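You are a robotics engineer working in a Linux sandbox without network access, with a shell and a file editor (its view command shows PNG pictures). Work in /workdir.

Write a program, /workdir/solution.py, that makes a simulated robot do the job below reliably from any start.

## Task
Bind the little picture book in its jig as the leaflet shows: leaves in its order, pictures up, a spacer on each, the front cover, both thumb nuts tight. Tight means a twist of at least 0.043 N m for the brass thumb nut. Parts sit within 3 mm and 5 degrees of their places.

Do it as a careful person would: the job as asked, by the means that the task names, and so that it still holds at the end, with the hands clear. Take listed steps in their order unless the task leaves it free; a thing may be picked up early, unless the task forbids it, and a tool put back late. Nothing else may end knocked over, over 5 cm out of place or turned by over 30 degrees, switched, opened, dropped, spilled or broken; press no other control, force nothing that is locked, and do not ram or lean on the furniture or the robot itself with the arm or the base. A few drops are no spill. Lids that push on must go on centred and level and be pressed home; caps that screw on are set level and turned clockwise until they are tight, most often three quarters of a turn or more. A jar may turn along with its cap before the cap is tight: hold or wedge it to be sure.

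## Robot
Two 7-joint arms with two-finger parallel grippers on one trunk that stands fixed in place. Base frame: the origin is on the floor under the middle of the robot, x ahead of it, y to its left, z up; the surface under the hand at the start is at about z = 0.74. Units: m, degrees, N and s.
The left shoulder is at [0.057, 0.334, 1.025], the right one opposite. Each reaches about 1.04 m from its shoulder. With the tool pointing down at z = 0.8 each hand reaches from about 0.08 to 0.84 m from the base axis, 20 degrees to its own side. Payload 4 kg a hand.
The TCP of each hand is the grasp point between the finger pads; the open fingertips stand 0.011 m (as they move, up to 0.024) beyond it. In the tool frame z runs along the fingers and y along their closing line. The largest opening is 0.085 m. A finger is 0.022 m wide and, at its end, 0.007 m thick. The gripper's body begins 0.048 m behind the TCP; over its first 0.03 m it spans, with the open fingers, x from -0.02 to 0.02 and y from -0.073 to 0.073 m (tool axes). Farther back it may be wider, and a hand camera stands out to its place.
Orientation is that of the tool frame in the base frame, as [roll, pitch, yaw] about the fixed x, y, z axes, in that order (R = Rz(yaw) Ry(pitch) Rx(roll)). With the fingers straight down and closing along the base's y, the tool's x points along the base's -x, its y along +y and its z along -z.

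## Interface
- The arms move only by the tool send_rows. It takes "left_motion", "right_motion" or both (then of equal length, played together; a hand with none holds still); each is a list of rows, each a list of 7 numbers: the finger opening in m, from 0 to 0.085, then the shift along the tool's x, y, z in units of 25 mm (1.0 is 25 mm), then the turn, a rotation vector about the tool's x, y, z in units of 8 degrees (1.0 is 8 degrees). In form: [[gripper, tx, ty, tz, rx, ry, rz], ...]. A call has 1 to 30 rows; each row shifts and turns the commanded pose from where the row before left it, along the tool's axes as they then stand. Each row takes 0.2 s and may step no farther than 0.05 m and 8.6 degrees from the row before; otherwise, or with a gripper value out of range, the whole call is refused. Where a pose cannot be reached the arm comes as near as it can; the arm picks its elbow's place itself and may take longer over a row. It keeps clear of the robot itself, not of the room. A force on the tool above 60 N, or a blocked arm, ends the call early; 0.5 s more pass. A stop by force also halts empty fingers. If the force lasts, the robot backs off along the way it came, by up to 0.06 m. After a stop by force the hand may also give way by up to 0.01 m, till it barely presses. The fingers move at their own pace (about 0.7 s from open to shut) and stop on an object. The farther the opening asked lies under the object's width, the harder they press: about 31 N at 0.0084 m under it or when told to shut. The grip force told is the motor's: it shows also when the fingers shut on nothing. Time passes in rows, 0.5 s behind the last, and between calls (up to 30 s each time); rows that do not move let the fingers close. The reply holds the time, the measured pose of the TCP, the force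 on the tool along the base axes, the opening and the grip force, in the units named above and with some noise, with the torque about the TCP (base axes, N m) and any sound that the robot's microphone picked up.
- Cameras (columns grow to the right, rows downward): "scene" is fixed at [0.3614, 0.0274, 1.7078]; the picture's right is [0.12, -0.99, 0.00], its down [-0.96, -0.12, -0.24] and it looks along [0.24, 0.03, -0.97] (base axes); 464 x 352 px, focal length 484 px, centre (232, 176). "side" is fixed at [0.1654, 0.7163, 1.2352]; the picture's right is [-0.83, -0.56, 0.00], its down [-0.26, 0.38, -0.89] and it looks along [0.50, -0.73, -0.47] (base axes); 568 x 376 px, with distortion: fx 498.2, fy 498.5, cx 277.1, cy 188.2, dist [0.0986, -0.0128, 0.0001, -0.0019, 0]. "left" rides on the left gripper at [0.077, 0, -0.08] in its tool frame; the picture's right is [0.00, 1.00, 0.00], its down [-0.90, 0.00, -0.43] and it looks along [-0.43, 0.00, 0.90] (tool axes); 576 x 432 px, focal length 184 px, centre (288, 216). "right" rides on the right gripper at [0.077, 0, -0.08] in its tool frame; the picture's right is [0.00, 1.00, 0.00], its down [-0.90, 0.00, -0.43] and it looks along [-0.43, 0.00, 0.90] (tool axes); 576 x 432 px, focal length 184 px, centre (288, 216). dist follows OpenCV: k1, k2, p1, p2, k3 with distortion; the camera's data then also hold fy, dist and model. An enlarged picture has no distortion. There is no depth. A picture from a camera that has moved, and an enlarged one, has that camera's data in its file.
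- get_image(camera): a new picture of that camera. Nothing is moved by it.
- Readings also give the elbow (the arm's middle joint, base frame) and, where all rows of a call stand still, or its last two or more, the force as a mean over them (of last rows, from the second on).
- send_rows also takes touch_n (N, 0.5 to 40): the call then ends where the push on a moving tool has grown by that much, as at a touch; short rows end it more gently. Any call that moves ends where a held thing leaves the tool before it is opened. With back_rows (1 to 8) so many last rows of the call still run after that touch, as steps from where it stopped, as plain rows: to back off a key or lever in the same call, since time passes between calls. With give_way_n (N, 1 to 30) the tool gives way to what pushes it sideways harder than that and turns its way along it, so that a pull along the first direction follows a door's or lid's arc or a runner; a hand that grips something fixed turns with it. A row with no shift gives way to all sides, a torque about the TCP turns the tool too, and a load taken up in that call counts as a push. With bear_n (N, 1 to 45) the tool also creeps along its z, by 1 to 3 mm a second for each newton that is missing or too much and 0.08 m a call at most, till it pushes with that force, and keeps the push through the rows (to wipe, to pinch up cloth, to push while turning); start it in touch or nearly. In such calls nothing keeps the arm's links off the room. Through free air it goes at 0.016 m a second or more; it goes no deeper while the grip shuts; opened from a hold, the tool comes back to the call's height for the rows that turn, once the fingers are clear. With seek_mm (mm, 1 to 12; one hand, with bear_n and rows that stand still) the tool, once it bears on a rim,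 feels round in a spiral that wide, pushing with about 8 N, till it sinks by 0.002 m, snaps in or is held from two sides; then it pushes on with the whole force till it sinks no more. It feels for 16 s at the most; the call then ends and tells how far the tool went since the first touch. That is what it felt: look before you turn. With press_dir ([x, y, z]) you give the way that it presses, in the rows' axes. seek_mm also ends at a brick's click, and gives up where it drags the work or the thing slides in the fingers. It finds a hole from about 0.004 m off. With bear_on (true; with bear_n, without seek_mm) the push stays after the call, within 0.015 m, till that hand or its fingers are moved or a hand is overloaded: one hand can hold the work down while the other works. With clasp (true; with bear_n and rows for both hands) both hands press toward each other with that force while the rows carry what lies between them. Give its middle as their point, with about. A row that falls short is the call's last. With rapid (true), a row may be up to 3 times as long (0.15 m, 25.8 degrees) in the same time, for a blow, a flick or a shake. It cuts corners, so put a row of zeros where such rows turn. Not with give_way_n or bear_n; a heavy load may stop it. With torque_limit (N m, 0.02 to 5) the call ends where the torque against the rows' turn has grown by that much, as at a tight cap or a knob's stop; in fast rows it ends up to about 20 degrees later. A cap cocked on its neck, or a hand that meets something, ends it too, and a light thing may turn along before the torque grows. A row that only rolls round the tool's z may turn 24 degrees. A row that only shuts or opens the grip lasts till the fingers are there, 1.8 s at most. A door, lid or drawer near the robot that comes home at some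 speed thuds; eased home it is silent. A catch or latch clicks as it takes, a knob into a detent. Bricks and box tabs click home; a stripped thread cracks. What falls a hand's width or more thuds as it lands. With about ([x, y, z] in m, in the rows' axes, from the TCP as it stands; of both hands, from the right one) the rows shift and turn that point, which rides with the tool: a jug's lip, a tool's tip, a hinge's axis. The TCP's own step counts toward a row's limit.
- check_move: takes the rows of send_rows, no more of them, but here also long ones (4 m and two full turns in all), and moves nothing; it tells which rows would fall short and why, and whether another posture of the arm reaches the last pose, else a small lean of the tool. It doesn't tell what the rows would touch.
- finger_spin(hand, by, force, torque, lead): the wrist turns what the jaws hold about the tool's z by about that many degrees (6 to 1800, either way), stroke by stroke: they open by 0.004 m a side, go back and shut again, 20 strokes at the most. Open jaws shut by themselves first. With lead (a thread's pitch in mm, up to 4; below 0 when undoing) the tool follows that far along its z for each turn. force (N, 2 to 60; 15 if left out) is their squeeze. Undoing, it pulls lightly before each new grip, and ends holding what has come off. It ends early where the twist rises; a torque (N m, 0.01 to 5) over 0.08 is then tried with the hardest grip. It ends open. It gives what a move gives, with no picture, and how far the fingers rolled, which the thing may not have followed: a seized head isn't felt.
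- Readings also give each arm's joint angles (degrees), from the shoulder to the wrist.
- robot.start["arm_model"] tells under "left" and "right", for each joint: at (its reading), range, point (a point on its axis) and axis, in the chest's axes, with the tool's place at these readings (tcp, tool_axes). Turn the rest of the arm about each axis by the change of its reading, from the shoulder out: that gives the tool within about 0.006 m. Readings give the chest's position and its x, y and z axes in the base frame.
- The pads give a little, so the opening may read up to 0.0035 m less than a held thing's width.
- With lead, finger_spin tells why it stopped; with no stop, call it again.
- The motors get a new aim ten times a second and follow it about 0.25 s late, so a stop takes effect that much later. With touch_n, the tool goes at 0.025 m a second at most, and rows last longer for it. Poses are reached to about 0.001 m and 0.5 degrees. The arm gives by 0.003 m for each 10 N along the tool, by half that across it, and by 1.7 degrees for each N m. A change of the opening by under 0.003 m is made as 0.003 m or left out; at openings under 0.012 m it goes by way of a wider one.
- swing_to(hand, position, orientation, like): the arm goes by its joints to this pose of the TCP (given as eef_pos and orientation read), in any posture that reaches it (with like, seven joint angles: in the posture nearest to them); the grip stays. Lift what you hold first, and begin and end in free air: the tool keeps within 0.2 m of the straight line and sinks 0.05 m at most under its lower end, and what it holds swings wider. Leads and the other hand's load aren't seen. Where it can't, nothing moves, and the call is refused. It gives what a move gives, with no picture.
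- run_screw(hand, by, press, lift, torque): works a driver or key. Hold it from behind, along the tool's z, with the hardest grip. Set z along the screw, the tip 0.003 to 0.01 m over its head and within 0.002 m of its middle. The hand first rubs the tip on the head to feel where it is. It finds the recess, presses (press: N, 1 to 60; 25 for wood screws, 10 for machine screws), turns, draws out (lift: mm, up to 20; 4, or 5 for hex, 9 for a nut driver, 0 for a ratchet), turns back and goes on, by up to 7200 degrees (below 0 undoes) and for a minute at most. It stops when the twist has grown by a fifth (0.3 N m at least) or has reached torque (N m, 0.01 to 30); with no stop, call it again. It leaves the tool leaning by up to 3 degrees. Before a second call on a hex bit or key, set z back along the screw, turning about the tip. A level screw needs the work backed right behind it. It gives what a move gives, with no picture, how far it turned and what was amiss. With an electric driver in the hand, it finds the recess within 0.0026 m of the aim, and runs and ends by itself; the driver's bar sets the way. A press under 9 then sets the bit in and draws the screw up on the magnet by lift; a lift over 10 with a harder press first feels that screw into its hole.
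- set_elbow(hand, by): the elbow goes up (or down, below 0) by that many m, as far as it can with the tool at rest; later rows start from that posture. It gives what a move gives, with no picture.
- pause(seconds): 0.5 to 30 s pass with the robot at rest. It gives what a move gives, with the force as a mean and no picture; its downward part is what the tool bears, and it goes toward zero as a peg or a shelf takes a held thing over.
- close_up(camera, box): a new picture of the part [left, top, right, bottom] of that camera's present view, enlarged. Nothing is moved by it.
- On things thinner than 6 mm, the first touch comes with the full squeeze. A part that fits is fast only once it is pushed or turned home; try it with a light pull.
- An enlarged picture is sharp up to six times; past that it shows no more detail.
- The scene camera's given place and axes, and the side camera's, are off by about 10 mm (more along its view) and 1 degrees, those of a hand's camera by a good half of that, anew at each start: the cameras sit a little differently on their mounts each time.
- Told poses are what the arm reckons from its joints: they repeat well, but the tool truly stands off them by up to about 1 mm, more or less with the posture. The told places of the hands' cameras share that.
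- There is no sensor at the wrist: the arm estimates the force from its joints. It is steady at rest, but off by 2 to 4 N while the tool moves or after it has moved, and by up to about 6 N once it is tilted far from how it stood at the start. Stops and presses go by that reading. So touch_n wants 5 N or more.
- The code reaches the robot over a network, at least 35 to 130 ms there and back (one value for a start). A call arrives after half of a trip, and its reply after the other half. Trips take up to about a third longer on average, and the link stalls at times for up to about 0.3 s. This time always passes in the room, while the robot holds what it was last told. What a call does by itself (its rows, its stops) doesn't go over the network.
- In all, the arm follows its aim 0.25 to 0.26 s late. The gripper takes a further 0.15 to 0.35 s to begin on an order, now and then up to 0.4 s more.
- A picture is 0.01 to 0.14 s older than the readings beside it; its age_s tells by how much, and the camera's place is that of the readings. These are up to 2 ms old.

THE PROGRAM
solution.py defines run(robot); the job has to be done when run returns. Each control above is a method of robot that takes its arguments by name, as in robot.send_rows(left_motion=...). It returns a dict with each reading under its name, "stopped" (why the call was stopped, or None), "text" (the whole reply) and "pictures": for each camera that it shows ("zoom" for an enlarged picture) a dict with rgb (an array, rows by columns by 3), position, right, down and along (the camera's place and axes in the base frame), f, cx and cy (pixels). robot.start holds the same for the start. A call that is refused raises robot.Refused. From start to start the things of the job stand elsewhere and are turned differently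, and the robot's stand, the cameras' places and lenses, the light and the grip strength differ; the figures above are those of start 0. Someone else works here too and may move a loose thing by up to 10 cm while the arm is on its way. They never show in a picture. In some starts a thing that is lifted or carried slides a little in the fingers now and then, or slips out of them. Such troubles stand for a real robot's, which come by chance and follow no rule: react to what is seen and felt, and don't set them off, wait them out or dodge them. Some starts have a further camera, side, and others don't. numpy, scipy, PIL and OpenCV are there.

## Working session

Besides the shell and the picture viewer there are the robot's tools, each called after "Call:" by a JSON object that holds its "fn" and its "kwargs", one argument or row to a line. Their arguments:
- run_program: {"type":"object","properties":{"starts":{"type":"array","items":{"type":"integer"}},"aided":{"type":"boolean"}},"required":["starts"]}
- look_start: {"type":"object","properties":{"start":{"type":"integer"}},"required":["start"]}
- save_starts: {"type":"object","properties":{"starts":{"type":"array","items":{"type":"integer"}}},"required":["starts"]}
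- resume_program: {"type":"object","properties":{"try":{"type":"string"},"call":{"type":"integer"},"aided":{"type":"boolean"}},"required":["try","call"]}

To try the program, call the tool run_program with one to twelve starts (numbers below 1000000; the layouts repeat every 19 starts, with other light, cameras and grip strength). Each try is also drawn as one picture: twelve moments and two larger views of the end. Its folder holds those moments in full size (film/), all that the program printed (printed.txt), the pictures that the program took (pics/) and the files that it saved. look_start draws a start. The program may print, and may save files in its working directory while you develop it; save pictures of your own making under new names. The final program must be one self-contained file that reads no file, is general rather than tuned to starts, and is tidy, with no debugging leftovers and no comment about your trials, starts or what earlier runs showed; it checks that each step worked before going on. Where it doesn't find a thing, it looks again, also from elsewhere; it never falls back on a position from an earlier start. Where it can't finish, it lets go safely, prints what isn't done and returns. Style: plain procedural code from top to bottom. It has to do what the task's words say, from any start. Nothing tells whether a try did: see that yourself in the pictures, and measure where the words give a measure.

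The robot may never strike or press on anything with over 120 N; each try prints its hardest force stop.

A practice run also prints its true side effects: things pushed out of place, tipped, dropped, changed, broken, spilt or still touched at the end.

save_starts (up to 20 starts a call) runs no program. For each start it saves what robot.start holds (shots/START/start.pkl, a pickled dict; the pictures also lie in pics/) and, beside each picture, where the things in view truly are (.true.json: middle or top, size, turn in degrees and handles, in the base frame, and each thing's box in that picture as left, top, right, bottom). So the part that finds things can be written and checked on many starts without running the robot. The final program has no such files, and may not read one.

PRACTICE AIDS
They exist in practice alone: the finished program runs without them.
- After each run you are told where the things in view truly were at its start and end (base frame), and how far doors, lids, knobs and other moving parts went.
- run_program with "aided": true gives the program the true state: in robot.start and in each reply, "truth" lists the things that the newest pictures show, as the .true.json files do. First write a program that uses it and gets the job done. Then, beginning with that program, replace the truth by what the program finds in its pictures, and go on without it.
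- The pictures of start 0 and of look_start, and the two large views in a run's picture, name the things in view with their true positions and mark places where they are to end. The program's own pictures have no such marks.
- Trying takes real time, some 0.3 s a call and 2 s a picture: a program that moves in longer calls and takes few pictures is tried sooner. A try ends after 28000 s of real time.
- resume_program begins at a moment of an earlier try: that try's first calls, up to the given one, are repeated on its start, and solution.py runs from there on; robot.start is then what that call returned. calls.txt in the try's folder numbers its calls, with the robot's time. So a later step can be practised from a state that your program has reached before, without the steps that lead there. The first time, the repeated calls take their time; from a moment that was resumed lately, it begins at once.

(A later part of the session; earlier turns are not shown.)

```bash
cd /workdir && cat src/p2.py
```

```text
# ---------------------------------------------------------------- pictures

def camera_pose(picture):
    u, _, v = np.linalg.svd(np.stack([picture["right"], picture["down"], picture["along"]], 1))
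    return pose(u @ v, picture["position"])


def pixels(lens, points):
    """Where points in the camera's frame fall in its picture."""
    depth = np.maximum(points[..., 2:], 0.001)
    return lens.centre + lens.f * points[..., :2] / depth


def sample(image, uv):
    flat = np.asarray(uv, np.float32).reshape(-1, uv.shape[-2], 2)
    values = cv2.remap(image, flat[..., 0], flat[..., 1], cv2.INTER_LINEAR, borderMode=cv2.BORDER_REPLICATE)
    return values.reshape(uv.shape[:-1] + (3,))


def tint(rgb):
    log = np.log(rgb + 6.0)
    return log - log.mean(-1, keepdims=True)


def tint_distance(rgb, wanted, spread=(0.85, 1.4)):
    """How unlike a colour is to the wanted tint, which shade makes deeper and glare paler."""
    seen, wanted = tint(rgb), np.asarray(wanted)
    strength = np.clip(seen @ wanted / (wanted @ wanted + 1e-9), *spread)
    return norm(seen - strength[..., None] * wanted, axis=-1)


def white_balance(rgb):
    colours = cv2.blur(rgb.astype(np.float32), (5, 5)).reshape(-1, 3)
    colours = colours[(colours.max(1) < 250) & (norm(tint(colours), axis=1) < 0.25)]
    white = np.median(colours[colours.mean(1) >= np.percentile(colours.mean(1), 85)], 0)
    return white.mean() / white


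def gripper_boxes(hand, T):
    """Boxes around the fingers, their links and the palm, as (pose, corner, corner) in mm."""
    half, tip = opening(hand) / MM / 2, fingertip(opening(hand))
    boxes = [(T, (-38, -45, -120), (32, 45, -47))]
    for s in (-1, 1):
        for x, y0, y1, z0, z1 in ((12.5, half - 1, half + 9, tip - 40, tip + 1),
                                  (10, half + 5, half + 22, tip - 48, tip - 12),
                                  (20, half + 2, half + 33, -50, tip - 36),
                                  (20, half / 2, half + 33, -60, tip - 52)):
            boxes.append((T, (-x, min(s * y0, s * y1), z0), (x, max(s * y0, s * y1), z1)))
    return boxes


def look(hand, points=None):
    """A picture from a hand's camera, enlarged around these points."""
    lens = S.lens[hand]
    centre, half = lens.size / 2, lens.size / 2
    if points is not None:
        uv = pixels(lens, apply(inv(tool(hand) @ S.mount[hand] @ S.correction[hand]), points))
        low, high = np.clip(uv.min(0), 0, lens.size), np.clip(uv.max(0), 0, lens.size)
        half = lens.size / 2 * np.clip(((high - low) / lens.size).max(), 1 / 6, 1)
        centre = np.clip((low + high) / 2, half, lens.size - half)
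    box = [int(round(v)) for v in (*(centre - half), *(centre + half))]
    picture = S.robot.close_up(camera=hand, box=box)["pictures"]["zoom"]
    told = camera_pose(picture)
    hand_pose = told @ inv(S.mount[hand])
    image = cv2.GaussianBlur((picture["rgb"] * lens.gain).astype(np.float32), (0, 0), 0.7)
    blockers = gripper_boxes(hand, hand_pose)
    if S.leaflet is not None:
        blockers.append((S.leaflet, (-220, -5, -8), (220, 345, -1)))
    return SimpleNamespace(image=image, f=picture["f"], centre=np.array([picture["cx"], picture["cy"]]) - 0.5,
                           told=told, camera=told @ S.correction[hand], tool=hand_pose, blockers=blockers)


def visible(view, points):
    """Which points lie inside the picture with no blocker in front of them."""
    local = apply(inv(view.camera), points)
    uv = pixels(view, local)
    seen = (local[:, 2] > 0.02) & (uv > 3).all(1) & (uv < np.array(view.image.shape[1::-1]) - 4).all(1)
    for T, low, high in view.blockers:
        eye = apply(inv(T), view.camera[:3, 3]) / MM
        ray = apply(inv(T), points) / MM - eye + 1e-9
        a, b = (low - eye) / ray, (high - eye) / ray
        seen &= np.minimum(a, b).max(1) > np.minimum(np.maximum(a, b).min(1), 1)
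    return seen


def rectify(view, points):
    """The picture's colours at a grid of points, and where they can be seen."""
    seen = visible(view, points[::3, ::3].reshape(-1, 3)).reshape(points[::3, ::3].shape[:2])
    seen = seen.repeat(3, 0).repeat(3, 1)[:points.shape[0], :points.shape[1]]
    return sample(view.image, pixels(view, apply(inv(view.camera), points))), seen


# ---------------------------------------------------------------- outlines of the parts
# An outline is an array of rows: point, direction along the edge, direction out of the material.

def edge(a, b, out):
    a, b = np.array(a, float), np.array(b, float)
    length = norm(b - a)
    s = np.linspace(1 / length, 1 - 1 / length, max(2, int(length / 2)))[:, None]
    return np.hstack([a + s * (b - a), np.tile([*(b - a) / length, *out], (len(s), 1))])


def block_edges(x0, x1, y, low, high, eye):
    """Silhouette of a block's near end, far end and sides: the lower edge where a wall faces the eye."""
    walls = (((x1, -y), (x1, y), (1, 0)), ((x0, -y), (x0, y), (-1, 0)),
             ((x0, y), (x1, y), (0, 1)), ((x0, -y), (x1, -y), (0, -1)))
    edges = []
    for a, b, out in walls:
        z = low if np.dot(eye[:2] - a, out) > 0 else high
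        edges.append(edge((*a, z), (*b, z), (*out, 0)))
    return edges


def print_edges(x0, x1, y, z, eye):
    return [e * [1, 1, 1, 1, 1, 1, -1, -1, 1] for e in block_edges(x0, x1, y, z, z, eye)]


def hole_edges(thickness, eye):
    """The rims of what shows through the two holes."""
    radial, edges = circle(28), []
    for y in (-HOLE_Y, HOLE_Y):
        rim = (0, y, 0) + HOLE_R * radial
        rim[:, 2] = np.where(((eye - rim) * radial).sum(1) < 0, 0, thickness)
        other = rim + (eye - rim) * ((thickness - 2 * rim[:, 2]) / (eye[2] - rim[:, 2]))[:, None]
        through = norm(other[:, :2] - (0, y), axis=1) < HOLE_R
        edges.append(np.hstack([rim, np.cross((0, 0, 1), radial), -radial])[through])
    return edges


def turned_edges(rings, eye):
    """Silhouette of a turned shape, given as rings of (radius, height)."""
    points = np.vstack([r * circle(36) + (0, 0, z) for r, z in rings])
    centre = points.mean(0)
    sight, *across = np.linalg.svd((centre - eye)[None])[2]
    flat = (points - eye) @ np.transpose(across) / ((points - eye) @ sight)[:, None]
    hull = points[cv2.convexHull(np.float32(flat * 1000), returnPoints=False).ravel()]
    rows = []
    for a, b in zip(hull, np.roll(hull, -1, 0)):
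        out = np.cross(b - a, a - eye)
        out *= np.sign(out @ (a - centre)) / norm(out)
        count = max(1, int(norm(b - a) / 0.55))
        rows += [(*(a + (k + 0.5) / count * (b - a)), *(b - a) / norm(b - a), *out) for k in range(count)]
    return np.array(rows)


def outline_of(kind, eye):
    """A thing's outline as seen from the eye, and points that show its own colour."""
    if kind in RINGS:
        return turned_edges(RINGS[kind], eye), grid((-4, 0, 4), (-4, 0, 4), (2, 6))
    if kind == "jig":
        border = [grid(range(-115, 25, 6), (-41, 41), [JIG_TOP]), grid((-119, 25), range(-36, 37, 6), [JIG_TOP])]
        return np.vstack(block_edges(*JIG, JIG_FOOT, JIG_TOP, eye)), np.vstack(border)
    if kind == "spacer":
        edges = block_edges(-SPACER_HALF, SPACER_HALF, HALF, 0, SPACER, eye) + hole_edges(SPACER, eye)
        return np.vstack(edges), grid((-4, 0, 4), range(-12, 13, 4), [SPACER])
    if kind == "back":
        edges = [side[9:-9] for side in block_edges(FAR, NEAR, HALF, 0, COVER, eye)]    # between the corner fences
    elif kind == "cover":
        edges = block_edges(FAR, NEAR, HALF, 0, COVER, eye) + hole_edges(COVER, eye) + print_edges(*LABEL, COVER, eye)
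    else:
        stub = block_edges(STEP + 3, NEAR, HALF, 0, STUB, eye)
        edges = (block_edges(FAR, STEP, HALF, 0, LEAF, eye)[1:] + stub[:1] + stub[2:]
                 + hole_edges(STUB, eye) + print_edges(*PICTURE, LEAF, eye))
    return np.vstack(edges), grid((-16, -8, -4, 0, 4), range(-12, 13, 4), [STUB])


# ---------------------------------------------------------------- fitting outlines to a picture

def find_edges(view, T, kind, reach, loose=False):
    """Look across each visible outline point for where the thing's colour ends; a loose nut may lie on wood.

    Gives rows of: point, picture normal, the edge's place along it, found or not, pixels a metre.
    """
    local = inv(view.camera) @ T
    outline, inside = outline_of(kind, inv(local)[:3, 3] / MM)
    outline = outline[visible(view, apply(T, outline[:, :3] * MM))]
    inside = inside[visible(view, apply(T, inside * MM))]
    if len(outline) < 3 or len(inside) < 3:
        return np.zeros((0, 8))
    points = outline[:, :3] * MM
    uv = pixels(view, apply(local, points))
    along = pixels(view, apply(local, points + 0.2 * MM * outline[:, 3:6])) - uv
    along /= norm(along, axis=1, keepdims=True) + 1e-9
    outward = pixels(view, apply(local, points + 0.2 * MM * outline[:, 6:])) - uv
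    normal = along[:, ::-1] * (1, -1)
    normal *= np.sign((normal * outward).sum(1, keepdims=True))
    scale = view.f / np.median(apply(local, points)[:, 2])
    width = max(2.5, reach * scale)
    steps = np.arange(-int(width) - 4, int(width) + 5.0)
    profile = np.mean([sample(view.image, (uv + k * along)[:, None] + steps[:, None] * normal[:, None])
                       for k in (-1, 0, 1)], 0)
    own = np.median(sample(view.image, pixels(view, apply(local, inside * MM))), 0)
    brass = kind in RINGS
    unlike = tint_distance(profile, TINT["nut"], (0.6, 2.2)) if brass else tint_distance(profile, tint(own))
    if kind == "spacer":
        unlike += 0.6 * np.maximum(0, np.log((profile.mean(-1) + 6) / (own.mean() + 6)) - 0.2)
    apart = np.minimum(unlike + 2 * (brass and loose) * np.maximum(0, tint(profile) @ (0.38, -1, 0)), 0.45)
    rise = (apart[:, 4:] + apart[:, 3:-1] - apart[:, 1:-3] - apart[:, :-4]) / 2
    best = 1 + (rise * np.exp(-0.5 * (steps[2:-2] / width) ** 2))[:, 1:-1].argmax(1)
    each = np.arange(len(best))
    window = profile[each[:, None], best[:, None] + np.arange(-1, 6)]
    change = window[:, -1] - window[:, 0]
    if kind != "spacer":
        change -= 0.9 * np.outer(change @ own, own) / (own @ own + 1e-9)
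    weight = np.maximum(0, (np.diff(window, axis=1) * change[:, None]).sum(2)) ** 2 + 1e-9
    place = (normal * uv).sum(1) + steps[best + 2] + weight @ np.arange(-2.5, 3) / weight.sum(1)
    right_colour = unlike[each, best] < 0.2 if brass else tint_distance(own, TINT[kind], (0.5, 3)) < 0.16
    found = (rise[each, best] > 0.06) & right_colour
    return np.column_stack([points, normal, place, found, np.full(len(best), scale)])


def misfit(view, T, edges):
    """Distance in metres from each model point to the edge found for it."""
    uv = pixels(view, apply(inv(view.camera) @ T, edges[:, :3]))
    return ((uv * edges[:, 3:5]).sum(1) - edges[:, 5]) / edges[:, 7]


def fit(kind, guess, slack, views, widest=6, least=0.35, loose=False):
    """Fit a thing's pose to pictures.

    slack is how far off the guess may be (three values in mm, three in degrees), widest is the
    first band searched for edges, and least is the share of the outline that has to show.
    """
    def errors(v, edges):
        return np.concatenate([misfit(view, guess @ nudge(v), e) for view, e in zip(views, edges)])

    slack, v = np.array(slack) * np.repeat([MM, np.pi / 180], 3), np.zeros(6)
    for reach in np.array(BANDS[BANDS.index(widest):]) * MM:
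        edges = [find_edges(view, guess @ nudge(v), kind, reach, loose) for view in views]
        used = [e[e[:, 6] > 0] for e in edges]
        if sum(len(e) for e in used) < 15:
            return SimpleNamespace(pose=guess, quality=0.0, edges=np.vstack(used))
        for _ in range(4):
            error = errors(v, used)
            slope = np.stack([errors(v + d, used) - error for d in 1e-5 * np.eye(6)], 1) / 1e-5
            weight = 1 / (1 + (error / max(0.35 * reach, 0.4 * MM)) ** 2) ** 2 / (1.4 * reach) ** 2
            v -= np.linalg.solve(slope.T @ (slope * weight[:, None]) + np.diag(slack ** -2),
                                 slope.T @ (weight * error) + v / slack ** 2)
    T, error, edges = guess @ nudge(v), errors(v, edges), np.vstack(edges)
    matched = (edges[:, 6] > 0) & (abs(error) < np.maximum(0.4 * MM, 1 / edges[:, 7]))
    whole = len(outline_of(kind, (inv(T) @ views[0].camera)[:3, 3] / MM)[0])
    return SimpleNamespace(pose=T, quality=matched.sum() / max(len(edges), least * whole), edges=edges[matched])


def fit_loose(kind, guess, slacks, views, widest):
    """Fit a thing that may lie anyhow; a later slack, or a nut on its side, has to do clearly better."""
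    starts = [(turned_nut(guess) if kind == "nut" else guess, slack) for slack in slacks]
    if kind == "nut":
        starts += [(turned_nut(guess, rot("yz", (90, yaw))), (10, 10, 10, 20, 0.1, 0.1)) for yaw in range(0, 180, 30)]
    results = [fit(kind, *starts[0], views, widest, loose=True)]
    if results[0].quality < 0.9:
        results += [fit(kind, *start, views, widest, loose=True) for start in starts[1:]]
    return max(results, key=lambda result: result.quality + 0.1 * (result is results[0]))


# ---------------------------------------------------------------- finding things

def template(kind, yaw, cell):
    """Weights that favour a thing's colour where it should be and punish it around."""
    low, high = bounds(kind)
    centre = (low + high) / 2
    radius = int((norm(high[:2] - centre[:2]) + 9) / cell)
    u, v = np.meshgrid(*[np.arange(-radius, radius + 1) * cell] * 2, indexing="ij")
    x, y, _ = np.moveaxis(np.stack([u, v, 0 * u], -1) @ rot("z", yaw) + centre, -1, 0)

    def beyond(x0, x1, half):
        return np.maximum(np.maximum(x0 - x, x - x1), abs(y) - half)

    out = np.hypot(x, y) - NUT_R if kind == "nut" else beyond(low[0], high[0], high[1])
    own, other = out < -0.5, (out > 2.5) & (out < 8)
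    if kind == "jig":
        own &= beyond(FAR, NEAR, HALF) > 3
    elif kind == "cover":
        own &= beyond(*LABEL) > 1
        other |= beyond(*LABEL) < -1
    elif kind in LEAVES:
        own &= beyond(*PICTURE) > 0
    return np.float32(own / own.sum() - other / other.sum())


def candidates(view, kind, count, height, cell=1.5):
    """Rough poses of the likeliest things of a kind in a picture, from a top-down map of its colour."""
    xs, ys = np.arange(0.3, 0.95, cell * MM), np.arange(-0.6, 0.6, cell * MM)
    colours, seen = rectify(view, np.stack(np.meshgrid(xs, ys, [height], indexing="ij"), -1)[:, :, 0])
    if kind == "spacer":
        shade = colours.mean(-1) / np.percentile(view.image.mean(-1), 92)
        match = np.exp(-(norm(tint(colours), axis=-1) / 0.16) ** 2) * np.clip((0.55 - shade) / 0.15, 0, 1)
    else:
        spread, tolerance = ((0.45, 2), 0.13) if kind == "nut" else ((0.8, 1.7), 0.08)
        match = np.exp(-(tint_distance(colours, TINT[kind], spread) / tolerance) ** 2)
    if kind == "nut":       # brass is greener than wood
        match *= tint(colours) @ (-0.3, 1, 0) > 0
    match = np.float32(np.where(seen, match, 0.3))
    yaws = [0] if kind == "nut" else range(0, 360 if kind in LEAVES + ("cover",) else 180, 6)
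    score, turn = np.full(match.shape, -1.0), np.zeros(match.shape)
    for yaw in yaws:
        value = cv2.filter2D(match, -1, template(kind, yaw, cell))
        turn[value > score] = yaw
        score = np.maximum(score, value)
    rough = []
    for _ in range(count):
        i, j = np.unravel_index(score.argmax(), score.shape)
        if score[i, j] < 0.3:
            break
        cv2.circle(score, (int(j), int(i)), int(min(bounds(kind)[1, :2]) * 1.8 / cell), -1.0, -1)
        centre = bounds(kind).mean(0) * MM
        top = JIG_TOP if kind == "jig" else bounds(kind)[1, 2]
        for flip in (0, 180) if kind in LEAVES + ("cover",) else (0,):
            rough.append(pose(rot("z", turn[i, j] + flip), (xs[i], ys[j], height)) @ shift(-centre[0], 0, -top * MM))
    return rough


def spot(hand, kind, count=1, lift=0.0, least=0.62):
    """The things of a kind that this hand's camera makes out from where it is, best first."""
    height = {"jig": TABLE + 0.018, "nut": TABLE + 0.009}.get(kind, REST + 0.002) + lift
    slacks = {"jig": [(20, 20, 15, 1, 1, 10)], "nut": [(20, 20, 2, 0.1, 0.1, 0.1), (40, 40, 40, 0.1, 0.1, 0.1)]}
    slacks = slacks.get(kind, [(20, 20, 15, 1, 1, 10), (30, 30, 30, 20, 20, 10)])
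    found = []
    for guess in candidates(look(hand), kind, count + 3, height):
        places = [middle(kind, result.pose) for result in found]
        if len(places) >= count and all(norm(middle(kind, guess) - place) > 0.02 for place in places):
            break
        view = look(hand, corners(kind, guess, 16))
        result = fit_loose(kind, guess, slacks, [view], widest=12 if kind == "jig" else 6)
        if result.quality > least and -0.015 < middle(kind, result.pose)[2] - TABLE < 0.075:
            found.append(result)
    distinct = []
    for result in sorted(found, key=lambda result: -result.quality):
        if all(norm(middle(kind, result.pose) - middle(kind, T)) > 0.01 for T in distinct):
            distinct.append(result.pose)
    return distinct


def vantage(point, aside=0.0, height=0.11):
    """The nearer hand, and a pose from which its camera looks down on a point."""
    hand = min(HANDS, key=lambda hand: norm(point - S.shoulder[hand]))
    bearing = np.degrees(np.arctan2(*(point - S.shoulder[hand])[1::-1]))
    for back, lean in product((0.06, 0.1, 0.15, 0.2, 0.3), range(0, 33, 8)):
        T = pose(downward(bearing, lean), point + rot("z", bearing) @ (-back, aside, height))
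        if possible(hand, T):
            return hand, T
    raise Setback("no camera can be brought there")


def visit(hand, T):
    """Bring an open, empty hand to a pose and let it settle for a picture."""
    use(hand)
    S.jaw[hand] = 0.085
    far = norm((T - S.aim[hand])[:3, 3]) > 0.2
    travel(hand, T, TABLE + 0.17 if far else CLEAR)
    follow(hand, [S.aim[hand]])
    return hand


def sightings(kind, near=None, count=1, lifts=(0.0,), least=0.62):
    """Things of a kind as they show around a place, then from one lookout after another."""
    lookouts = [] if near is None else [vantage(np.r_[near[:2], TABLE], aside, 0.16) for aside in (0, 0.08, -0.08)]
    for hand, heading, x, y in (("right", 180, 0.58, -0.05), ("left", 0, 0.58, 0.15), ("right", 180, 0.64, -0.25),
                                ("right", 150, 0.50, -0.15), ("left", -30, 0.50, 0.30), ("left", 0, 0.62, 0.05)):
        lookouts.append((hand, pose(downward(heading), (x, y, TABLE + 0.24))))
    for (hand, lookout), lift in product(lookouts, lifts):
        found = spot(visit(hand, lookout), kind, count, lift, least)
        yield from found if near is None else sorted(found, key=lambda T: norm(middle(kind, T) - near))


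def search(kind, near=None):
    for T in sightings(kind, near):
        return T
    raise Setback(f"the {NAMES[kind]} is nowhere to be seen")


def examine(kind, T):
    """The pose of a part that may lie anyhow, from three close views; None if they do not bear it out."""
    point, views = middle(kind, T), []
    slack, least = ((15, 15, 15, 0.1, 0.1, 0.1), 0.5) if kind == "nut" else ((15, 15, 15, 12, 12, 8), 0.4)
    for aside in (0, 0.06, -0.06):
        views.append(look(visit(*vantage(point, aside)), corners(kind, T, 20)))
        views[-1].blockers += posts()
        result = fit_loose(kind, T, [slack], views, widest=9)
        T = result.pose if result.quality > 0.4 else T
    if result.quality < least:
        return None
    T = shift(z=max(0.0, TABLE - corners(kind, T)[:, 2].min())) @ T
    return open_end(T) if kind == "nut" else T


def open_end(T):
    """Of the two poses that fit a nut's outline, the one whose open end shows the sharp edge of the bore."""
    ends, scores = [T, turned_nut(T, T[:3, :3] @ rot("x", 180))], []
    rings = np.arange(0.5, 5)[:, None, None] * circle(24) * MM
    for end in ends:
        view = look(visit(*vantage(middle("nut", T) - end[:3, 2] * (0.08, 0.08, 0))), corners("nut", T, 10))
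        local = inv(view.camera) @ end
        brightness = np.log(6 + sample(view.image, pixels(view, apply(local, rings))).mean(-1))
        facing = max(0.0, local[:3, 2] @ local[:3, 3] / norm(local[:3, 3]) - 0.15)
        scores.append(facing * (np.diff(brightness, 2, axis=0).std() - 0.18))
    return ends[np.argmax(scores)]


def fastened():
    """The poses of the nuts that are screwed on."""
    return [S.jig @ shift(0, y * MM, (STACK + COVER) * MM) for y in S.nuts]


def posts():
    """Boxes around the posts and the nuts on them."""
    return ([(S.jig, (-3, y - 3, 0), (3, y + 3, POST_TOP)) for y in (-HOLE_Y, HOLE_Y)]
            + [(T, *bounds("nut")) for T in fastened()])


def post_tip(y):
    return pose(p=apply(S.jig, (0, y * MM, POST_TOP * MM)))


def find_tip(hand, tip):
    """The exact place of a post's tip, which shows as a plain disc; the book has some play in the jig."""
    view = look(hand, corners("nut", tip, 10))
    ring, places = circle(24), grid(*[np.arange(-2.5, 2.51, 0.1)] * 2, [0])
    core, inside, outside = (
        np.log(6 + sample(view.image, pixels(view, apply(inv(view.camera) @ tip, (places[:, None] + r * ring) * MM))))
        for r in (0.5, 1.15, 1.7))
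    rim, spots = (np.minimum(norm(colours - core.mean(1, keepdims=True), axis=2) / 0.3, 1).mean(1)
                  for colours in (outside, inside))
    return tip @ shift(*places[np.argmax(rim - spots)] * MM) if np.max(rim - spots) > 0.4 else tip


def measure_jig(hand, *blockers):
    """Bring the jig's pose up to date from a picture; tells whether enough of it showed."""
    view = look(hand, corners("jig", S.jig, 8))
    view.blockers += [(S.jig, (FAR - 2, -HALF - 2, -1), (NEAR + 2, HALF + 2, S.height + 1)), *blockers]
    result = fit("jig", S.jig, (6, 6, 0.6 if blockers else 4, 0.2, 0.2, 3), [view], least=0.3)
    if result.quality > 0.55:
        S.jig = level(result.pose)
    return result.quality > 0.55


def find_jig():
    """Measure the jig afresh, searching for it if it has been moved; tells whether the close view bore it out."""
    if measure_jig(visit(*vantage(middle("jig", S.jig)))):
        return True
    T = level(search("jig", middle("jig", S.jig)))
    S.jig = T if T[:3, 0] @ S.jig[:3, 0] > 0 else end_for_end("jig", T)
    return measure_jig(visit(*vantage(middle("jig", S.jig))))


def orient_jig():
    """Tell the jig's ends apart: the posts break the plain colour of the back cover."""
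    if not find_jig():
        raise Setback("the jig cannot be made out from close by")
    view = look(vantage(middle("jig", S.jig))[0], corners("jig", S.jig, 8))
    feet = np.array([grid(range(-4, 5), y + np.arange(-4, 5), [0]) for y in (-HOLE_Y, HOLE_Y)]) * MM
    ends = [S.jig, end_for_end("jig", S.jig)]
    marks = [np.log(6 + sample(view.image, pixels(view, apply(inv(view.camera) @ T, feet)))).std(1).mean()
             for T in ends]
    if max(marks) < 3 * min(marks):
        raise Setback("the posts cannot be made out")
    S.jig = ends[np.argmax(marks)]


def calibrate(hand, kind, T):
    """Find how a hand's camera really sits, from views of one part as the hand turns over it."""
    def errors(v):
        for view, _ in shots:
            view.camera = view.told @ nudge(v[:6])
        seen = [misfit(view, T @ nudge(v[6:]), edges) / MM for view, edges in shots]
        return np.concatenate(seen + [v[:6] / np.repeat([0.006, 0.01], 3)])

    use(hand)
    centre = middle(kind, T)
    toward = (S.shoulder[hand] - centre) * (1, 1, 0)
    over = centre + toward * max(0.03, norm(toward) - 0.62) / norm(toward)
    shots, v, scatter = [], np.zeros(12), np.inf
    for turn, lean, height in ((0, 0, 0.17), (0, 22, 0.11), (55, -18, 0.12), (115, 0, 0.11), (0, 0, 0.09),
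                               (-55, -18, 0.12), (-115, 0, 0.11)):
        goal = pose(downward(MID_HEADING[hand] + turn, lean), over + (0, 0, height))
        if not possible(hand, goal):
            continue
        travel(hand, goal)
        follow(hand, [S.aim[hand]])
        view = look(hand, corners(kind, T @ nudge(v[6:]), 18))
        result = fit(kind, T @ nudge(v[6:]), (15, 15, 10, 2, 2, 5), [view], widest=12)
        if result.quality > 0.7:
            shots.append((view, result.edges))
            solution = least_squares(errors, v, x_scale=0.001)
            v, scatter = solution.x, np.std(solution.fun)
            S.correction[hand] = nudge(v[:6])
    if len(shots) < 5 or scatter > 0.7:
        S.correction[hand] = np.eye(4)
        raise Setback(f"the {hand} camera's views of the {NAMES[kind]} disagree")


def leaflet_behind(jig):
    """The face of the leaflet that leans behind the jig: x across it, y up it, z out of it."""
    foot = middle("jig", jig)
    return pose(rot("y", 38) @ np.array([[0, 0, -1], [-1, 0, 0], [0, 1, 0]]), (foot[0] + 0.07, foot[1], TABLE))


def read_leaflet():
    """The order of the leaves: each is drawn in full colour only in the step that adds it."""
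    us, vs = np.arange(-0.36, 0.3, MM), np.arange(0.10, 0.36, MM)
    face = apply(S.leaflet, np.stack(np.meshgrid(us, vs, [0], indexing="ij"), -1)[:, :, 0])
    for hand, aside, back in (("left", 0.03, 0.13), ("right", -0.03, 0.13), ("left", 0.08, 0.18)):
        use(hand)
        travel(hand, pose(downward(0, 38), S.leaflet[:3, 3] + (-back, aside, 0.33)), TABLE + 0.17)
        colours, seen = rectify(look(hand, face[::50, ::37].reshape(-1, 3)), face)
        places = {}
        for colour in LEAVES:
            match = np.exp(-(tint_distance(colours, TINT[colour], (0.9, 3)) / 0.1) ** 2) * seen
            mass = cv2.GaussianBlur(np.float32(match), (0, 0), 14)
            i, j = np.unravel_index(mass.argmax(), mass.shape)
            peak = mass[i, j]
            cv2.circle(mass, (int(j), int(i)), 50, 0.0, -1)
            if peak > 0.05 and peak > 1.4 * mass.max():
                places[colour] = (i, j)
        if len(places) == len(LEAVES):
            S.leaflet = S.leaflet @ shift(np.mean([us[i] for i, _ in places.values()]) + 0.041)
            top = max(j for _, j in places.values())
            return sorted(places, key=lambda colour: (round((top - places[colour][1]) / 95), places[colour][0]))
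    raise Setback("the leaflet cannot be read")


def set_up(robot):
    S.robot, S.reading, S.leaflet, S.held = robot, robot.start, None, None
    S.top, S.height, S.nuts, S.misses = ("back", -COVER), 0.0, [], 0
    S.aim, S.jaw, S.lens, S.mount, S.correction, S.shoulder = {}, {}, {}, {}, {}, {}
    chest = pose(np.transpose(robot.start["chest axes"]), robot.start["chest position"])
    for hand in HANDS:
        picture = robot.start["pictures"][hand]
        arm = robot.start["arm_model"][hand]
        S.aim[hand], S.jaw[hand] = tool(hand), 0.085
        S.lens[hand] = SimpleNamespace(f=picture["f"], centre=np.array([picture["cx"], picture["cy"]]),
                                       size=np.array(picture["rgb"].shape[1::-1]), gain=white_balance(picture["rgb"]))
        S.mount[hand], S.correction[hand] = inv(tool(hand)) @ camera_pose(picture), np.eye(4)
        S.shoulder[hand] = apply(chest, arm["point"][1])
        S.hand_length = norm(np.subtract(arm["tcp"], arm["point"][5]))
```

```bash
cd /workdir && cat src/dbg.py; cat off.py; cat res.sh; cat mk.sh
```

```text
# ======== debugging tail
import pickle, time, os, builtins
np.set_printoptions(precision=2,suppress=True,linewidth=200)
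def _show(W): return '(%.1f %.1f %.1f|%.1f %.1f %.1f)'%(*(W[:3,3]*1e3),*Rotation.from_matrix(W[:3,:3]).as_euler('xyz',degrees=True))
_lf=open('log.txt','w',buffering=1)
def log(*a): builtins.print('%6.1f #%d'%(S.reading['time_s'],S.robot._n if isinstance(S.robot._n,int) else 0),*a,file=_lf)
def print(*a): log('PRINT',*a); builtins.print('#%d'%S.robot._n,*[str(x)[:130] for x in a])
_fit=fit; _cnt=[0]; SAVE=True
def _draw(view,kind,r,txt):
    im=np.clip(view.image,0,255).astype(np.uint8)[:,:,::-1].copy()
    m=find_edges(view,r.pose,kind,.6*MM)
    if len(m):
        e=misfit(view,r.pose,m); uv=pixels(view,apply(inv(view.camera)@r.pose,m[:,:3]))
        for (u,v),x,g,sc in zip(uv,e,m[:,6],m[:,7]): cv2.circle(im,(int(u*16),int(v*16)),14,(0,255,0) if g and abs(x)<max(.4*MM,1/sc) else (0,0,255),-1,cv2.LINE_AA,4)
    cv2.putText(im,txt,(4,425),0,.45,(0,255,255),1); return im
def _pack(view): return {**{k:v for k,v in vars(view).items() if k not in('image','raw')},'png':cv2.imencode('.jpg',np.clip(view.raw,0,255).astype(np.uint8),[1,97,cv2.IMWRITE_JPEG_SAMPLING_FACTOR,cv2.IMWRITE_JPEG_SAMPLING_FACTOR_444])[1],'gain':S.lens[view.hand].gain}
import sys
def fit(kind,guess,slack,views,*a,**k):
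    r=_fit(kind,guess,slack,views,*a,**k); _cnt[0]+=1
    log('fit%03d'%_cnt[0],[n for n in (sys._getframe(i).f_code.co_name for i in (1,2,3,4,5,6)) if n not in('fit','fit_loose','<listcomp>','<genexpr>')][0],kind,'q %.2f n %d'%(r.quality,len(r.edges)),_show(r.pose),'d',_show(inv(guess)@r.pose),*(['jig:',_show(inv(S.jig)@r.pose)] if hasattr(S,'jig') and norm((S.jig-r.pose)[:2,3])<.03 and kind!='jig' else []))
    if SAVE:
        os.makedirs('fits',exist_ok=True); cv2.imwrite('fits/%03d.jpg'%_cnt[0],_draw(views[-1],kind,r,'%s %.2f'%(kind,r.quality)))
        pickle.dump(([_pack(v) for v in views],kind,guess,slack,a,r.pose),open('fits/%03d.pkl'%_cnt[0],'wb'))
    return r
_look=look; _last=[None]; _cp=camera_pose
def camera_pose(p):
    _last[0]=p['rgb']; return _cp(p)
def look(hand,*a,**k):
    v=_look(hand,*a,**k); v.raw=_last[0]; v.hand=hand; v.n=S.robot._n
    if not a and SAVE: os.makedirs('fits',exist_ok=True); pickle.dump(_pack(v),open('fits/wide%03d.pkl'%v.n,'wb')); log('wide%03d'%v.n)
    return v
def _sound():
    for k,v in S.reading.items():
        if ('sound' in k or 'hear' in k or 'micro' in k) and v: log('SOUND',k,v); builtins.print('#%d SOUND'%S.robot._n,v)
_follow=follow; VERB=True
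def follow(hand,poses,**o):
    s=_follow(hand,poses,**o); r=S.reading; _sound()
    if VERB and poses: log('  mv',hand[0],len(poses),_show(tool(hand)),'err',(tool(hand)-poses[-1])[:3,3]*1e3,'F',r[hand+'_ft_force'],'w',r[hand+'_grip_width'],r[hand+'_gripper_force'],o or '',(s or '')[:90])
    return s
def truth(name=''):
    t=S.robot.get_image(camera='scene').get('truth') or []
    return [(x['name'],x['centre'],x['yaw'],x['tilt']) for x in t if name in x['name']]
def save_state(name='state'):
    pickle.dump({k:v for k,v in vars(S).items() if k not in('robot','reading')},open('%s.pkl'%name,'wb')); log('STATE',name)
def load_state(robot,path):
    vars(S).update(pickle.load(open('/workdir/runs/'+path+'.pkl','rb'))); S.robot=robot; S.reading=robot.start
    for h in HANDS: S.aim[h]=tool(h)
def side(p,r=.05,cam='side'):
    pic=S.robot.get_image(camera=cam); log('   TRUTH',[(x['name'][:10],x['centre'],x['yaw'],x['tilt']) for x in pic.get('truth') or [] if norm(np.subtract(x['centre'],p))<.075])
    pic=pic['pictures'][cam]; q=apply(inv(camera_pose(pic)),p); u,v=pic['cx']+pic['f']*q[0]/q[2],pic['cy']+pic['f']*q[1]/q[2]; w=pic['f']*r/q[2]
    z=S.robot.close_up(camera=cam,box=[int(u-w*1.5),int(v-w),int(u+w*1.5),int(v+w)])['pictures']['zoom']
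    _cnt[0]+=1; os.makedirs('fits',exist_ok=True); cv2.imwrite('fits/%03d_side.jpg'%_cnt[0],z['rgb'][:,:,::-1])
def _wrap(name,before=None,after=None):
    f=globals()[name]
    def g(*a,**k):
        if before: before(*a)
        r=f(*a,**k)
        if after: after(r,*a)
        return r
    globals()[name]=g
_step=[0]
def _st(*a): save_state('s%d'%_step[0]); log('STEP',*a); _step[0]+=1
_wrap('add_flat',_st); _wrap('add_nut',_st)
_wrap('let_go',lambda: save_state('e%d'%S.robot._n))
_wrap('plan_flat',None,lambda r,*a: log('PLAN',a[0],r[0],_show(r[2])))
_wrap('take',lambda h,k,T,g,w: log('TAKE',sys._getframe(2).f_code.co_name,k,h,_show(T),'grip',_show(g),'w %.1f'%(w*1e3)))
_wrap('examine',None,lambda r,*a: log('EXAMINED',a[0],None if r is None else (_show(r),'axis',r[:3,2])))
_wrap('release',lambda h: S.held and log('RELEASE',S.held.kind,_show(tool(h)@S.held.pose),'slant %.0f'%slant(tool(h)@S.held.pose)))
_wrap('coax',lambda k,T,h: log('COAX',k,_show(T)))
_wrap('reseat_book',lambda T: log('RESEAT',_show(inv(S.jig)@T)))
_wrap('plan_nut',None,lambda r,*a: log('PLAN nut',r))
_wrap('nut_on_post',lambda *a: None,lambda r,*a: log('NUT gap',None if r is None else '%.2f'%((r[2,3]-S.jig[2,3])/MM-22)))
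_sj=set_jaw
def set_jaw(hand,w):
    if 'fingers rolled' in S.reading: log('SPIN',S.reading['fingers rolled'],S.reading['strokes'],S.reading['stopped']); _sound()
    _sj(hand,w)
_wrap('find_tip',None,lambda r,*a: log('TIP',(r-a[1])[:3,3]*1e3,'z %.2f'%(a[1][2,3]*1e3)))
_wrap('creep',None,lambda r,*a: S.held and S.held.kind=='nut' and log('NUTZ',_show(tool(a[0])@S.held.pose)))
import warnings; warnings.filterwarnings('ignore')
def snap(hand,tag=''):
    v=_look(hand,apply(tool(hand),grid((-.03,.03),(-.03,.03),(0,.04)))); _cnt[0]+=1
    cv2.imwrite('fits/%03d_snap.jpg'%_cnt[0],np.clip(v.image,0,255).astype(np.uint8)[:,:,::-1]); log('SNAP',_cnt[0],tag,truth('nut'))
# offline helpers: load the program's sources and replay saved views
import pickle, json, glob, sys, os
import numpy as np, cv2
from types import SimpleNamespace
exec(''.join(open('/workdir/src/%s.py'%n).read() for n in ('p1','p2','p3')))
np.set_printoptions(precision=2,suppress=True,linewidth=200)
def show(W): return '(%.1f %.1f %.1f|%.1f %.1f %.1f)'%(*(W[:3,3]*1e3),*Rotation.from_matrix(W[:3,:3]).as_euler('xyz',degrees=True))
def unpack(v):
    v=dict(v); rgb=cv2.imdecode(v.pop('png'),1); view=SimpleNamespace(**v); view.raw=rgb
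    view.image=cv2.GaussianBlur((rgb*view.gain).astype(np.float32),(0,0),0.7); return view
def loadfit(run,k):
    views,kind,guess,slack,a,res=pickle.load(open('/workdir/runs/%s/fits/%03d.pkl'%(run,k),'rb'))
    return [unpack(v) for v in views],kind,guess,slack,a,res
def loadwide(run,n): return unpack(pickle.load(open('/workdir/runs/%s/fits/wide%03d.pkl'%(run,n),'rb')))
def loadstate(path): vars(S).update(pickle.load(open('/workdir/runs/'+path+'.pkl','rb')))
def draw(view,kind,T,txt=''):
    im=np.clip(view.image,0,255).astype(np.uint8)[:,:,::-1].copy()
    m=find_edges(view,T,kind,.6*MM)
    if len(m):
        e=misfit(view,T,m); uv=pixels(view,apply(inv(view.camera)@T,m[:,:3]))
        for (u,v),x,g,sc in zip(uv,e,m[:,6],m[:,7]): cv2.circle(im,(int(u*16),int(v*16)),14,(0,255,0) if g and abs(x)<max(.4*MM,1/sc) else (0,0,255),-1,cv2.LINE_AA,4)
    cv2.putText(im,txt,(4,425),0,.45,(0,255,255),1); return im
#!/bin/sh
# res.sh STATE "python statement(s)"
cd /workdir; cat > src/res.py <<EOT

def run(robot):
    load_state(robot,'$1')
    if not hasattr(S,'nuts'): S.nuts=[]
    for T in S.known['nut']: T[2,3]=TABLE
    if S.top[0]=='spacer': S.top=(LEAVES[int(S.top[1]//LEAF)],S.top[1]-STUB)
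    def next_part(kind):
        globals()['next_part']=_np; return None
    _np=globals()['next_part']; globals()['next_part']=next_part
    regroup('resumed')
    $2
    for h in HANDS: park(h)
EOT
./mk.sh src/res.py
#!/bin/sh
cd /workdir; cat src/p1.py src/p2.py src/p3.py src/dbg.py $1 > solution.py; python3 -m pyflakes solution.py 2>/dev/null; python3 -c "import ast;ast.parse(open('solution.py').read())"
```

```bash
cd /workdir && awk '{n=substr($2,2)+0} n>=514 && n<=560' runs/044_start134/log.txt | cut -c1-230
```

```text
 769.8 #514   mv l 1 (629.2 138.1 810.6|180.0 -0.2 -50.6) err [ 0.   0.4 -0.3] F [-0.7, 1.4, 0.7] w 0.025 0.1  
 771.0 #515   mv l 3 (628.6 137.2 836.0|180.0 -0.2 -50.7) err [-0.6  -0.54  0.3 ] F [0.5, 1.7, -1.2] w 0.025 0.2  
 771.0 #515 STATE s10
 771.0 #515 STEP 20.0
 773.0 #516   mv l 4 (553.9 115.0 878.0|180.0 -0.1 -23.9) err [-0.51 -0.08  0.12] F [0.9, 2.2, 1.4] w 0.0851 0.0  
 773.8 #517   mv l 1 (553.9 115.0 877.9|180.0 -0.1 -23.9) err [-0.46 -0.08  0.01] F [0.9, 2.1, 1.4] w 0.0851 0.0  
 773.8 #518 fit168 measure_jig jig q 1.00 n 238 (608.9 138.0 761.7|0.0 -0.0 90.2) d (0.4 0.1 -0.0|0.0 -0.0 -0.0)
 774.7 #519   mv l 1 (554.3 114.9 873.5|180.0 -0.1 -23.9) err [ 0.04 -0.59 -0.2 ] F [-0.2, 1.5, 3.2] w 0.0851 0.0  
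 775.5 #520   mv l 1 (554.4 114.9 873.7|180.0 -0.1 -23.9) err [ 0.14 -0.53  0.02] F [-0.1, 1.4, 3.3] w 0.0851 0.1  
 775.5 #521 fit169 fit_top cover q 0.97 n 231 (609.6 137.2 779.3|-0.2 0.3 90.2) d (-0.9 -0.7 -0.4|-0.2 0.3 0.0) jig: (-0.9 -0.7 17.6|-0.2 0.3 0.0)
 775.5 #521 PLAN nut ('left', -50, 0, [-45, -90, 0, -135, 45, 90])
 778.2 #522   mv l 6 (442.8 14.7 825.5|180.0 -0.1 -44.9) err [ 0.96  0.68 -0.14] F [-0.1, 1.9, 2.9] w 0.0259 0.0  
 779.0 #523   mv l 1 (442.5 14.1 802.5|180.0 0.0 -45.0) err [0.66 0.08 0.57] F [0.0, 0.5, 3.7] w 0.0259 0.0  
 779.0 #524 fit170 pick_nut nut q 1.00 n 112 (441.9 13.6 740.1|-0.0 -0.0 0.0) d (0.1 -0.4 0.1|-0.0 -0.0 0.0)
 779.0 #524 TAKE pick_nut nut left (441.9 13.6 740.1|-0.0 -0.0 0.0) grip (0.0 0.0 26.9|180.0 0.0 -45.0) w 13.6
 780.0 #525   mv l 1 (442.7 13.6 789.3|180.0 0.0 -45.0) err [0.79 0.02 0.3 ] F [0.4, 2.2, 1.9] w 0.0259 0.0  
 781.2 #526   mv l 3 (442.9 13.6 780.8|180.0 0.0 -45.0) err [ 0.99  0.02 -0.2 ] F [-0.4, 0.0, 2.2] w 0.0259 0.1  
 782.8 #527   mv l 5 (442.5 13.8 767.6|180.0 0.0 -44.9) err [1.48 0.25 0.43] F [1.0, 1.1, 3.1] w 0.0259 0.1 {'touch_n': 6} 
 783.6 #528   mv l 1 (443.5 14.1 767.0|-180.0 -0.1 -45.0) err [ 1.    0.3  -0.08] F [0.5, 1.1, 2.9] w 0.0259 0.1  
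 785.7 #529   mv l 2 (443.5 14.0 767.0|-180.0 -0.1 -45.0) err [ 0.9   0.17 -0.08] F [0.4, 1.1, 2.8] w 0.0131 16.9  
 786.9 #530   mv l 3 (442.8 14.4 787.6|-180.0 -0.1 -45.0) err [0.11 0.55 0.53] F [-0.3, 0.9, -0.6] w 0.0131 18.1  
 786.9 #531 fit171 in_hand nut q 1.00 n 44 (442.2 15.2 760.6|0.2 0.1 0.1) d (-0.2 0.2 0.0|-0.0 -0.0 0.0)
 786.9 #531 fit172 in_hand crown q 0.59 n 26 (442.3 15.1 760.6|0.2 0.1 0.1) d (-0.1 0.1 0.0|0.0 0.0 0.0)
 788.2 #532   mv l 2 (443.1 14.3 829.2|180.0 0.0 -44.9) err [0.4  0.4  0.25] F [0.7, 0.5, -0.3] w 0.0131 17.6  
 790.3 #533   mv l 7 (578.4 138.9 831.5|180.0 0.1 -2.0) err [ 0.38  0.54 -0.43] F [0.3, 0.3, 1.0] w 0.0131 17.6  
 790.3 #534 fit173 in_hand nut q 0.98 n 43 (577.5 139.3 804.8|0.3 -0.1 43.0) d (0.0 0.1 0.0|-0.0 -0.0 0.0)
 790.3 #534 fit174 in_hand crown q 0.86 n 38 (577.7 139.3 804.8|0.3 -0.1 43.0) d (0.2 -0.1 0.0|0.0 0.0 -0.0)
 790.3 #535 fit175 measure_jig jig q 1.00 n 134 (609.8 137.7 761.7|0.0 -0.0 90.3) d (-0.3 -0.9 -0.0|0.0 -0.0 0.1)
 790.3 #536 TIP [ 0.  -0.8  0. ] z 791.00
 791.5 #537   mv l 1 (591.1 141.3 826.7|180.0 0.0 -2.1) err [-0.02  0.21 -0.23] F [-1.3, 0.7, 2.8] w 0.0131 16.6  
 792.5 #538   mv l 2 (591.2 141.7 820.4|-179.9 0.0 -2.1) err [ 0.08  0.61 -0.53] F [0.0, 1.0, 3.6] w 0.0131 18.0  
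 795.0 #539   mv l 9 (592.2 141.2 817.6|-179.9 0.0 -2.1) err [1.14 0.65 5.18] F [0.0, 0.9, 3.0] w 0.0131 17.2 {'touch_n': 6} stopped in row 9 (left hand): the force on the tool changed by as much as was asked; the c
 795.0 #539 NUTZ (591.0 141.4 790.7|0.1 -0.0 42.9)
 796.0 #540   mv l 1 (591.4 141.5 829.1|-179.9 -0.1 -2.1) err [-0.8   0.3   0.15] F [1.2, 1.3, 0.7] w 0.0131 17.8  
 796.8 #541   mv l 1 (578.3 137.6 832.3|-179.9 -0.1 -2.1) err [-0.68 -0.32  0.41] F [0.0, 1.5, 1.0] w 0.0131 17.7  
 796.8 #542 fit176 in_hand nut q 0.98 n 43 (576.7 138.3 805.2|0.3 -0.0 42.9) d (-0.0 0.0 0.0|-0.0 -0.0 0.0)
 796.8 #542 fit177 in_hand crown q 0.89 n 39 (576.9 138.3 805.2|0.3 -0.0 42.9) d (0.1 -0.2 0.0|0.0 0.0 0.0)
 796.8 #543 fit178 measure_jig jig q 1.00 n 133 (609.6 137.9 761.6|0.0 -0.0 90.3) d (0.2 0.3 -0.1|0.0 -0.0 -0.0)
 796.8 #544 TIP [-0.1 -0.6  0. ] z 790.66
 798.9 #545   mv l 1 (590.5 136.4 825.4|180.0 -0.2 -1.6) err [-0.11 -0.73  0.3 ] F [-1.9, 1.6, 1.5] w 0.0131 17.4  
 800.0 #546   mv l 3 (589.8 136.8 818.3|180.0 -0.2 -1.6) err [-0.81 -0.33 -0.8 ] F [-0.5, 1.7, 0.2] w 0.0131 17.8  
 802.0 #547   mv l 7 (590.3 137.3 817.9|180.0 -0.2 -1.6) err [-1.04 -0.13  5.58] F [-0.7, 1.7, 1.6] w 0.0131 17.1 {'touch_n': 6} stopped in row 7 (left hand): the force on the tool changed by as much as was asked; the c
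 802.0 #547 NUTZ (589.2 137.4 791.0|-0.1 -0.1 43.4)
 802.0 #548 fit179 fit_top cover q 0.94 n 215 (608.9 137.1 779.7|-0.2 -0.2 90.3) d (-0.8 0.7 0.2|-0.2 -0.2 -0.0) jig: (-0.8 0.7 18.2|-0.2 -0.2 -0.0)
 803.4 #549   mv l 3 (589.7 136.3 823.1|-179.9 -0.1 -1.7) err [-0.6 -1.  -0.8] F [0.1, -0.1, -1.9] w 0.0131 17.4  
 803.4 #550 fit180 fit_top cover q 0.38 n 89 (608.9 137.2 782.0|-0.2 -0.2 90.3) d (0.0 -0.0 2.3|0.0 -0.0 0.0) jig: (-0.8 0.7 20.4|-0.2 -0.2 0.0)
 804.4 #551   mv l 1 (590.3 136.5 828.3|-179.8 -0.1 -1.7) err [ 0.06 -0.7  -0.65] F [0.3, 0.3, -2.1] w 0.0131 16.9  
 805.2 #552   mv l 1 (578.1 138.1 831.0|179.7 -0.1 -2.1) err [-0.62 -0.05 -0.82] F [0.1, 0.3, -0.6] w 0.0134 18.4  
 805.2 #553 fit181 in_hand nut q 0.67 n 31 (578.9 137.6 805.1|0.0 0.2 42.9) d (1.3 -1.6 -0.0|0.0 0.0 -0.0)
 805.2 #553 fit182 in_hand crown q 0.61 n 27 (579.4 137.8 805.1|0.0 0.2 42.9) d (1.7 -1.7 0.0|0.0 0.0 0.0)
 805.2 #554 fit183 measure_jig jig q 1.00 n 133 (609.8 137.8 761.6|0.0 -0.0 90.3) d (-0.2 -0.2 0.0|0.0 -0.0 -0.0)
 805.2 #554 PRINT Setback: the thumb nut has slid in the fingers
 805.2 #554 STATE e554
 807.9 #555   mv l 8 (440.2 15.3 828.8|179.8 -1.0 -60.3) err [-1.1   0.18 -0.27] F [1.3, 0.6, -0.4] w 0.0131 17.6  
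 808.9 #556   mv l 2 (442.0 13.1 790.0|180.0 -1.7 -60.3) err [ 0.7  -2.02  7.93] F [-1.1, 2.6, 16.4] w 0.0131 17.2  
 809.7 #557   mv l 1 (441.9 13.0 789.7|-179.6 -1.5 -60.0) err [ 0.6  -2.12  7.63] F [-4.2, 3.7, 31.0] w 0.0131 16.2  
 810.6 #558   mv l 1 (442.0 12.9 789.6|-179.7 -1.3 -60.1) err [ 0.7  -2.22  7.53] F [-6.7, 4.3, 43.4] w 0.0131 16.5  
 810.6 #558 PRINT Setback: the left hand falls short of its aim
 811.9 #559   mv l 17 (443.0 13.5 789.7|-179.7 -1.3 -60.1) err [ 1.   0.6 49.7] F [-1.1, 3.6, 3.8] w 0.0131 16.4 {'touch_n': 6} stopped in row 3 (left hand): the force on the tool changed by as much as was asked; the c
 811.9 #559 NUTZ (443.8 12.3 762.8|-0.6 -1.1 -15.1)
 813.1 #560   mv l 2 (443.0 13.4 789.8|-179.7 -1.3 -60.1) err [ 0.  -0.1  0.1] F [-0.1, 2.3, 1.8] w 0.0195 0.1  
```

```bash
cd /workdir && python3 -c "
import cv2,numpy as np
ims=[cv2.imread('runs/044_start134/fits/%03d.jpg'%k) for k in (179,180,181,182)]
cv2.imwrite('/tmp/m.jpg',np.vstack([np.hstack(ims[:2]),np.hstack(ims[2:])]))"; grep -l "set_nut\|fit_top cover" runs/04*/log.txt | wc -l; for f in runs/03[5-9]*/log.txt runs/04*/log.txt; do grep -n "NUTZ" $f | awk -v f=$f '{printf "%s ", $(NF-2)} END{if(NR)print f}' | sed 's/|[-0-9.]*//g'; done | tail -80
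```

```text
26
791.0 788.8 runs/035_start41/log.txt
791.8 789.4 runs/035_start43/log.txt
791.7 789.3 791.6 789.3 runs/035_start44/log.txt
791.6 789.3 runs/035_start47/log.txt
789.2 788.4 791.6 runs/035_start52/log.txt
794.1 792.1 792.4 790.1 runs/035_start53/log.txt
791.3 789.2 791.3 789.0 runs/035_start55/log.txt
740.8 792.0 789.9 748.1 791.7 789.6 runs/036_start47/log.txt
748.6 runs/037_start47/log.txt
741.2 740.6 792.0 789.6 757.4 745.8 742.2 792.0 789.5 runs/038_start78/log.txt
749.6 745.7 791.5 789.3 739.7 791.0 788.8 runs/038_start79/log.txt
750.0 747.6 750.2 791.6 789.4 748.3 747.7 740.2 791.2 788.9 runs/038_start80/log.txt
758.1 runs/038_start81/log.txt
744.1 746.5 791.0 788.8 745.5 740.0 740.9 791.4 789.0 runs/038_start83/log.txt
748.9 748.3 740.7 792.1 789.9 749.1 748.9 747.6 747.6 792.0 789.4 runs/038_start84/log.txt
748.9 747.2 740.7 791.6 789.6 757.1 747.8 740.2 792.0 789.7 runs/038_start85/log.txt
754.1 746.1 795.8 795.9 795.5 795.6 795.6 795.4 740.6 795.0 795.5 795.6 795.3 795.0 794.8 739.8 792.1 789.3 765.7 753.0 763.6 763.3 762.8 764.0 755.6 runs/038_start86/log.txt
748.7 740.0 791.2 789.1 744.5 791.3 789.3 runs/038_start87/log.txt
744.0 740.8 792.3 789.7 749.3 748.0 745.8 792.2 789.8 runs/038_start88/log.txt
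754.3 748.3 740.6 793.8 791.1 runs/038_start91/log.txt
791.1 788.8 791.2 788.8 runs/039_start100/log.txt
791.2 789.0 791.1 788.9 runs/039_start101/log.txt
792.2 790.2 741.1 792.4 790.0 runs/039_start102/log.txt
790.9 788.8 790.9 788.7 runs/039_start103/log.txt
791.0 788.9 790.7 788.6 runs/039_start104/log.txt
791.2 789.2 791.2 788.8 runs/039_start105/log.txt
790.9 788.9 791.1 788.8 runs/039_start106/log.txt
791.1 788.6 740.7 792.6 790.7 runs/039_start107/log.txt
790.6 789.0 791.0 791.0 791.0 790.8 791.3 790.9 790.7 788.7 runs/039_start108/log.txt
791.2 788.7 740.6 792.2 790.0 runs/039_start109/log.txt
791.0 789.0 790.6 788.7 runs/039_start110/log.txt
790.7 788.7 740.3 791.6 789.3 runs/039_start111/log.txt
791.5 789.1 740.5 791.6 789.4 runs/040_start112/log.txt
791.0 788.7 791.4 789.2 runs/040_start113/log.txt
791.1 789.0 791.4 789.0 runs/040_start114/log.txt
791.2 789.1 791.3 788.8 runs/040_start116/log.txt
790.9 788.9 791.2 788.9 runs/040_start117/log.txt
790.9 788.6 791.4 788.9 runs/040_start118/log.txt
791.0 788.7 791.0 788.7 runs/040_start119/log.txt
791.4 789.2 791.1 788.7 runs/040_start120/log.txt
741.0 792.5 790.6 790.8 786.7 runs/040_start121/log.txt
791.2 789.0 790.9 788.8 runs/040_start124/log.txt
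791.3 789.1 740.0 740.1 740.4 739.9 740.4 740.8 740.1 runs/040_start129/log.txt
791.0 789.0 791.2 791.3 791.1 788.9 runs/041_start129/log.txt
791.1 788.6 791.0 788.8 runs/043_start113/log.txt
791.5 789.5 791.2 789.1 runs/044_start115/log.txt
740.6 791.6 789.9 791.2 789.0 runs/044_start129/log.txt
791.6 789.3 791.6 789.4 runs/044_start130/log.txt
790.9 788.9 791.0 788.7 runs/044_start131/log.txt
789.3 787.1 791.0 788.9 runs/044_start132/log.txt
740.2 791.5 789.3 791.1 790.8 791.2 789.0 runs/044_start133/log.txt
791.1 788.9 790.7 791.0 762.8 764.5 764.2 763.8 763.7 764.2 764.3 764.8 764.2 764.3 764.2 764.6 763.7 763.6 764.1 764.4 runs/044_start134/log.txt
791.0 788.9 791.2 788.9 runs/044_start135/log.txt
791.4 789.1 791.2 789.3 runs/044_start136/log.txt
740.5 791.2 789.0 791.2 789.1 runs/044_start137/log.txt
791.2 789.2 791.4 789.1 runs/044_start143/log.txt
791.0 788.8 790.9 788.9 runs/044_start148/log.txt
```

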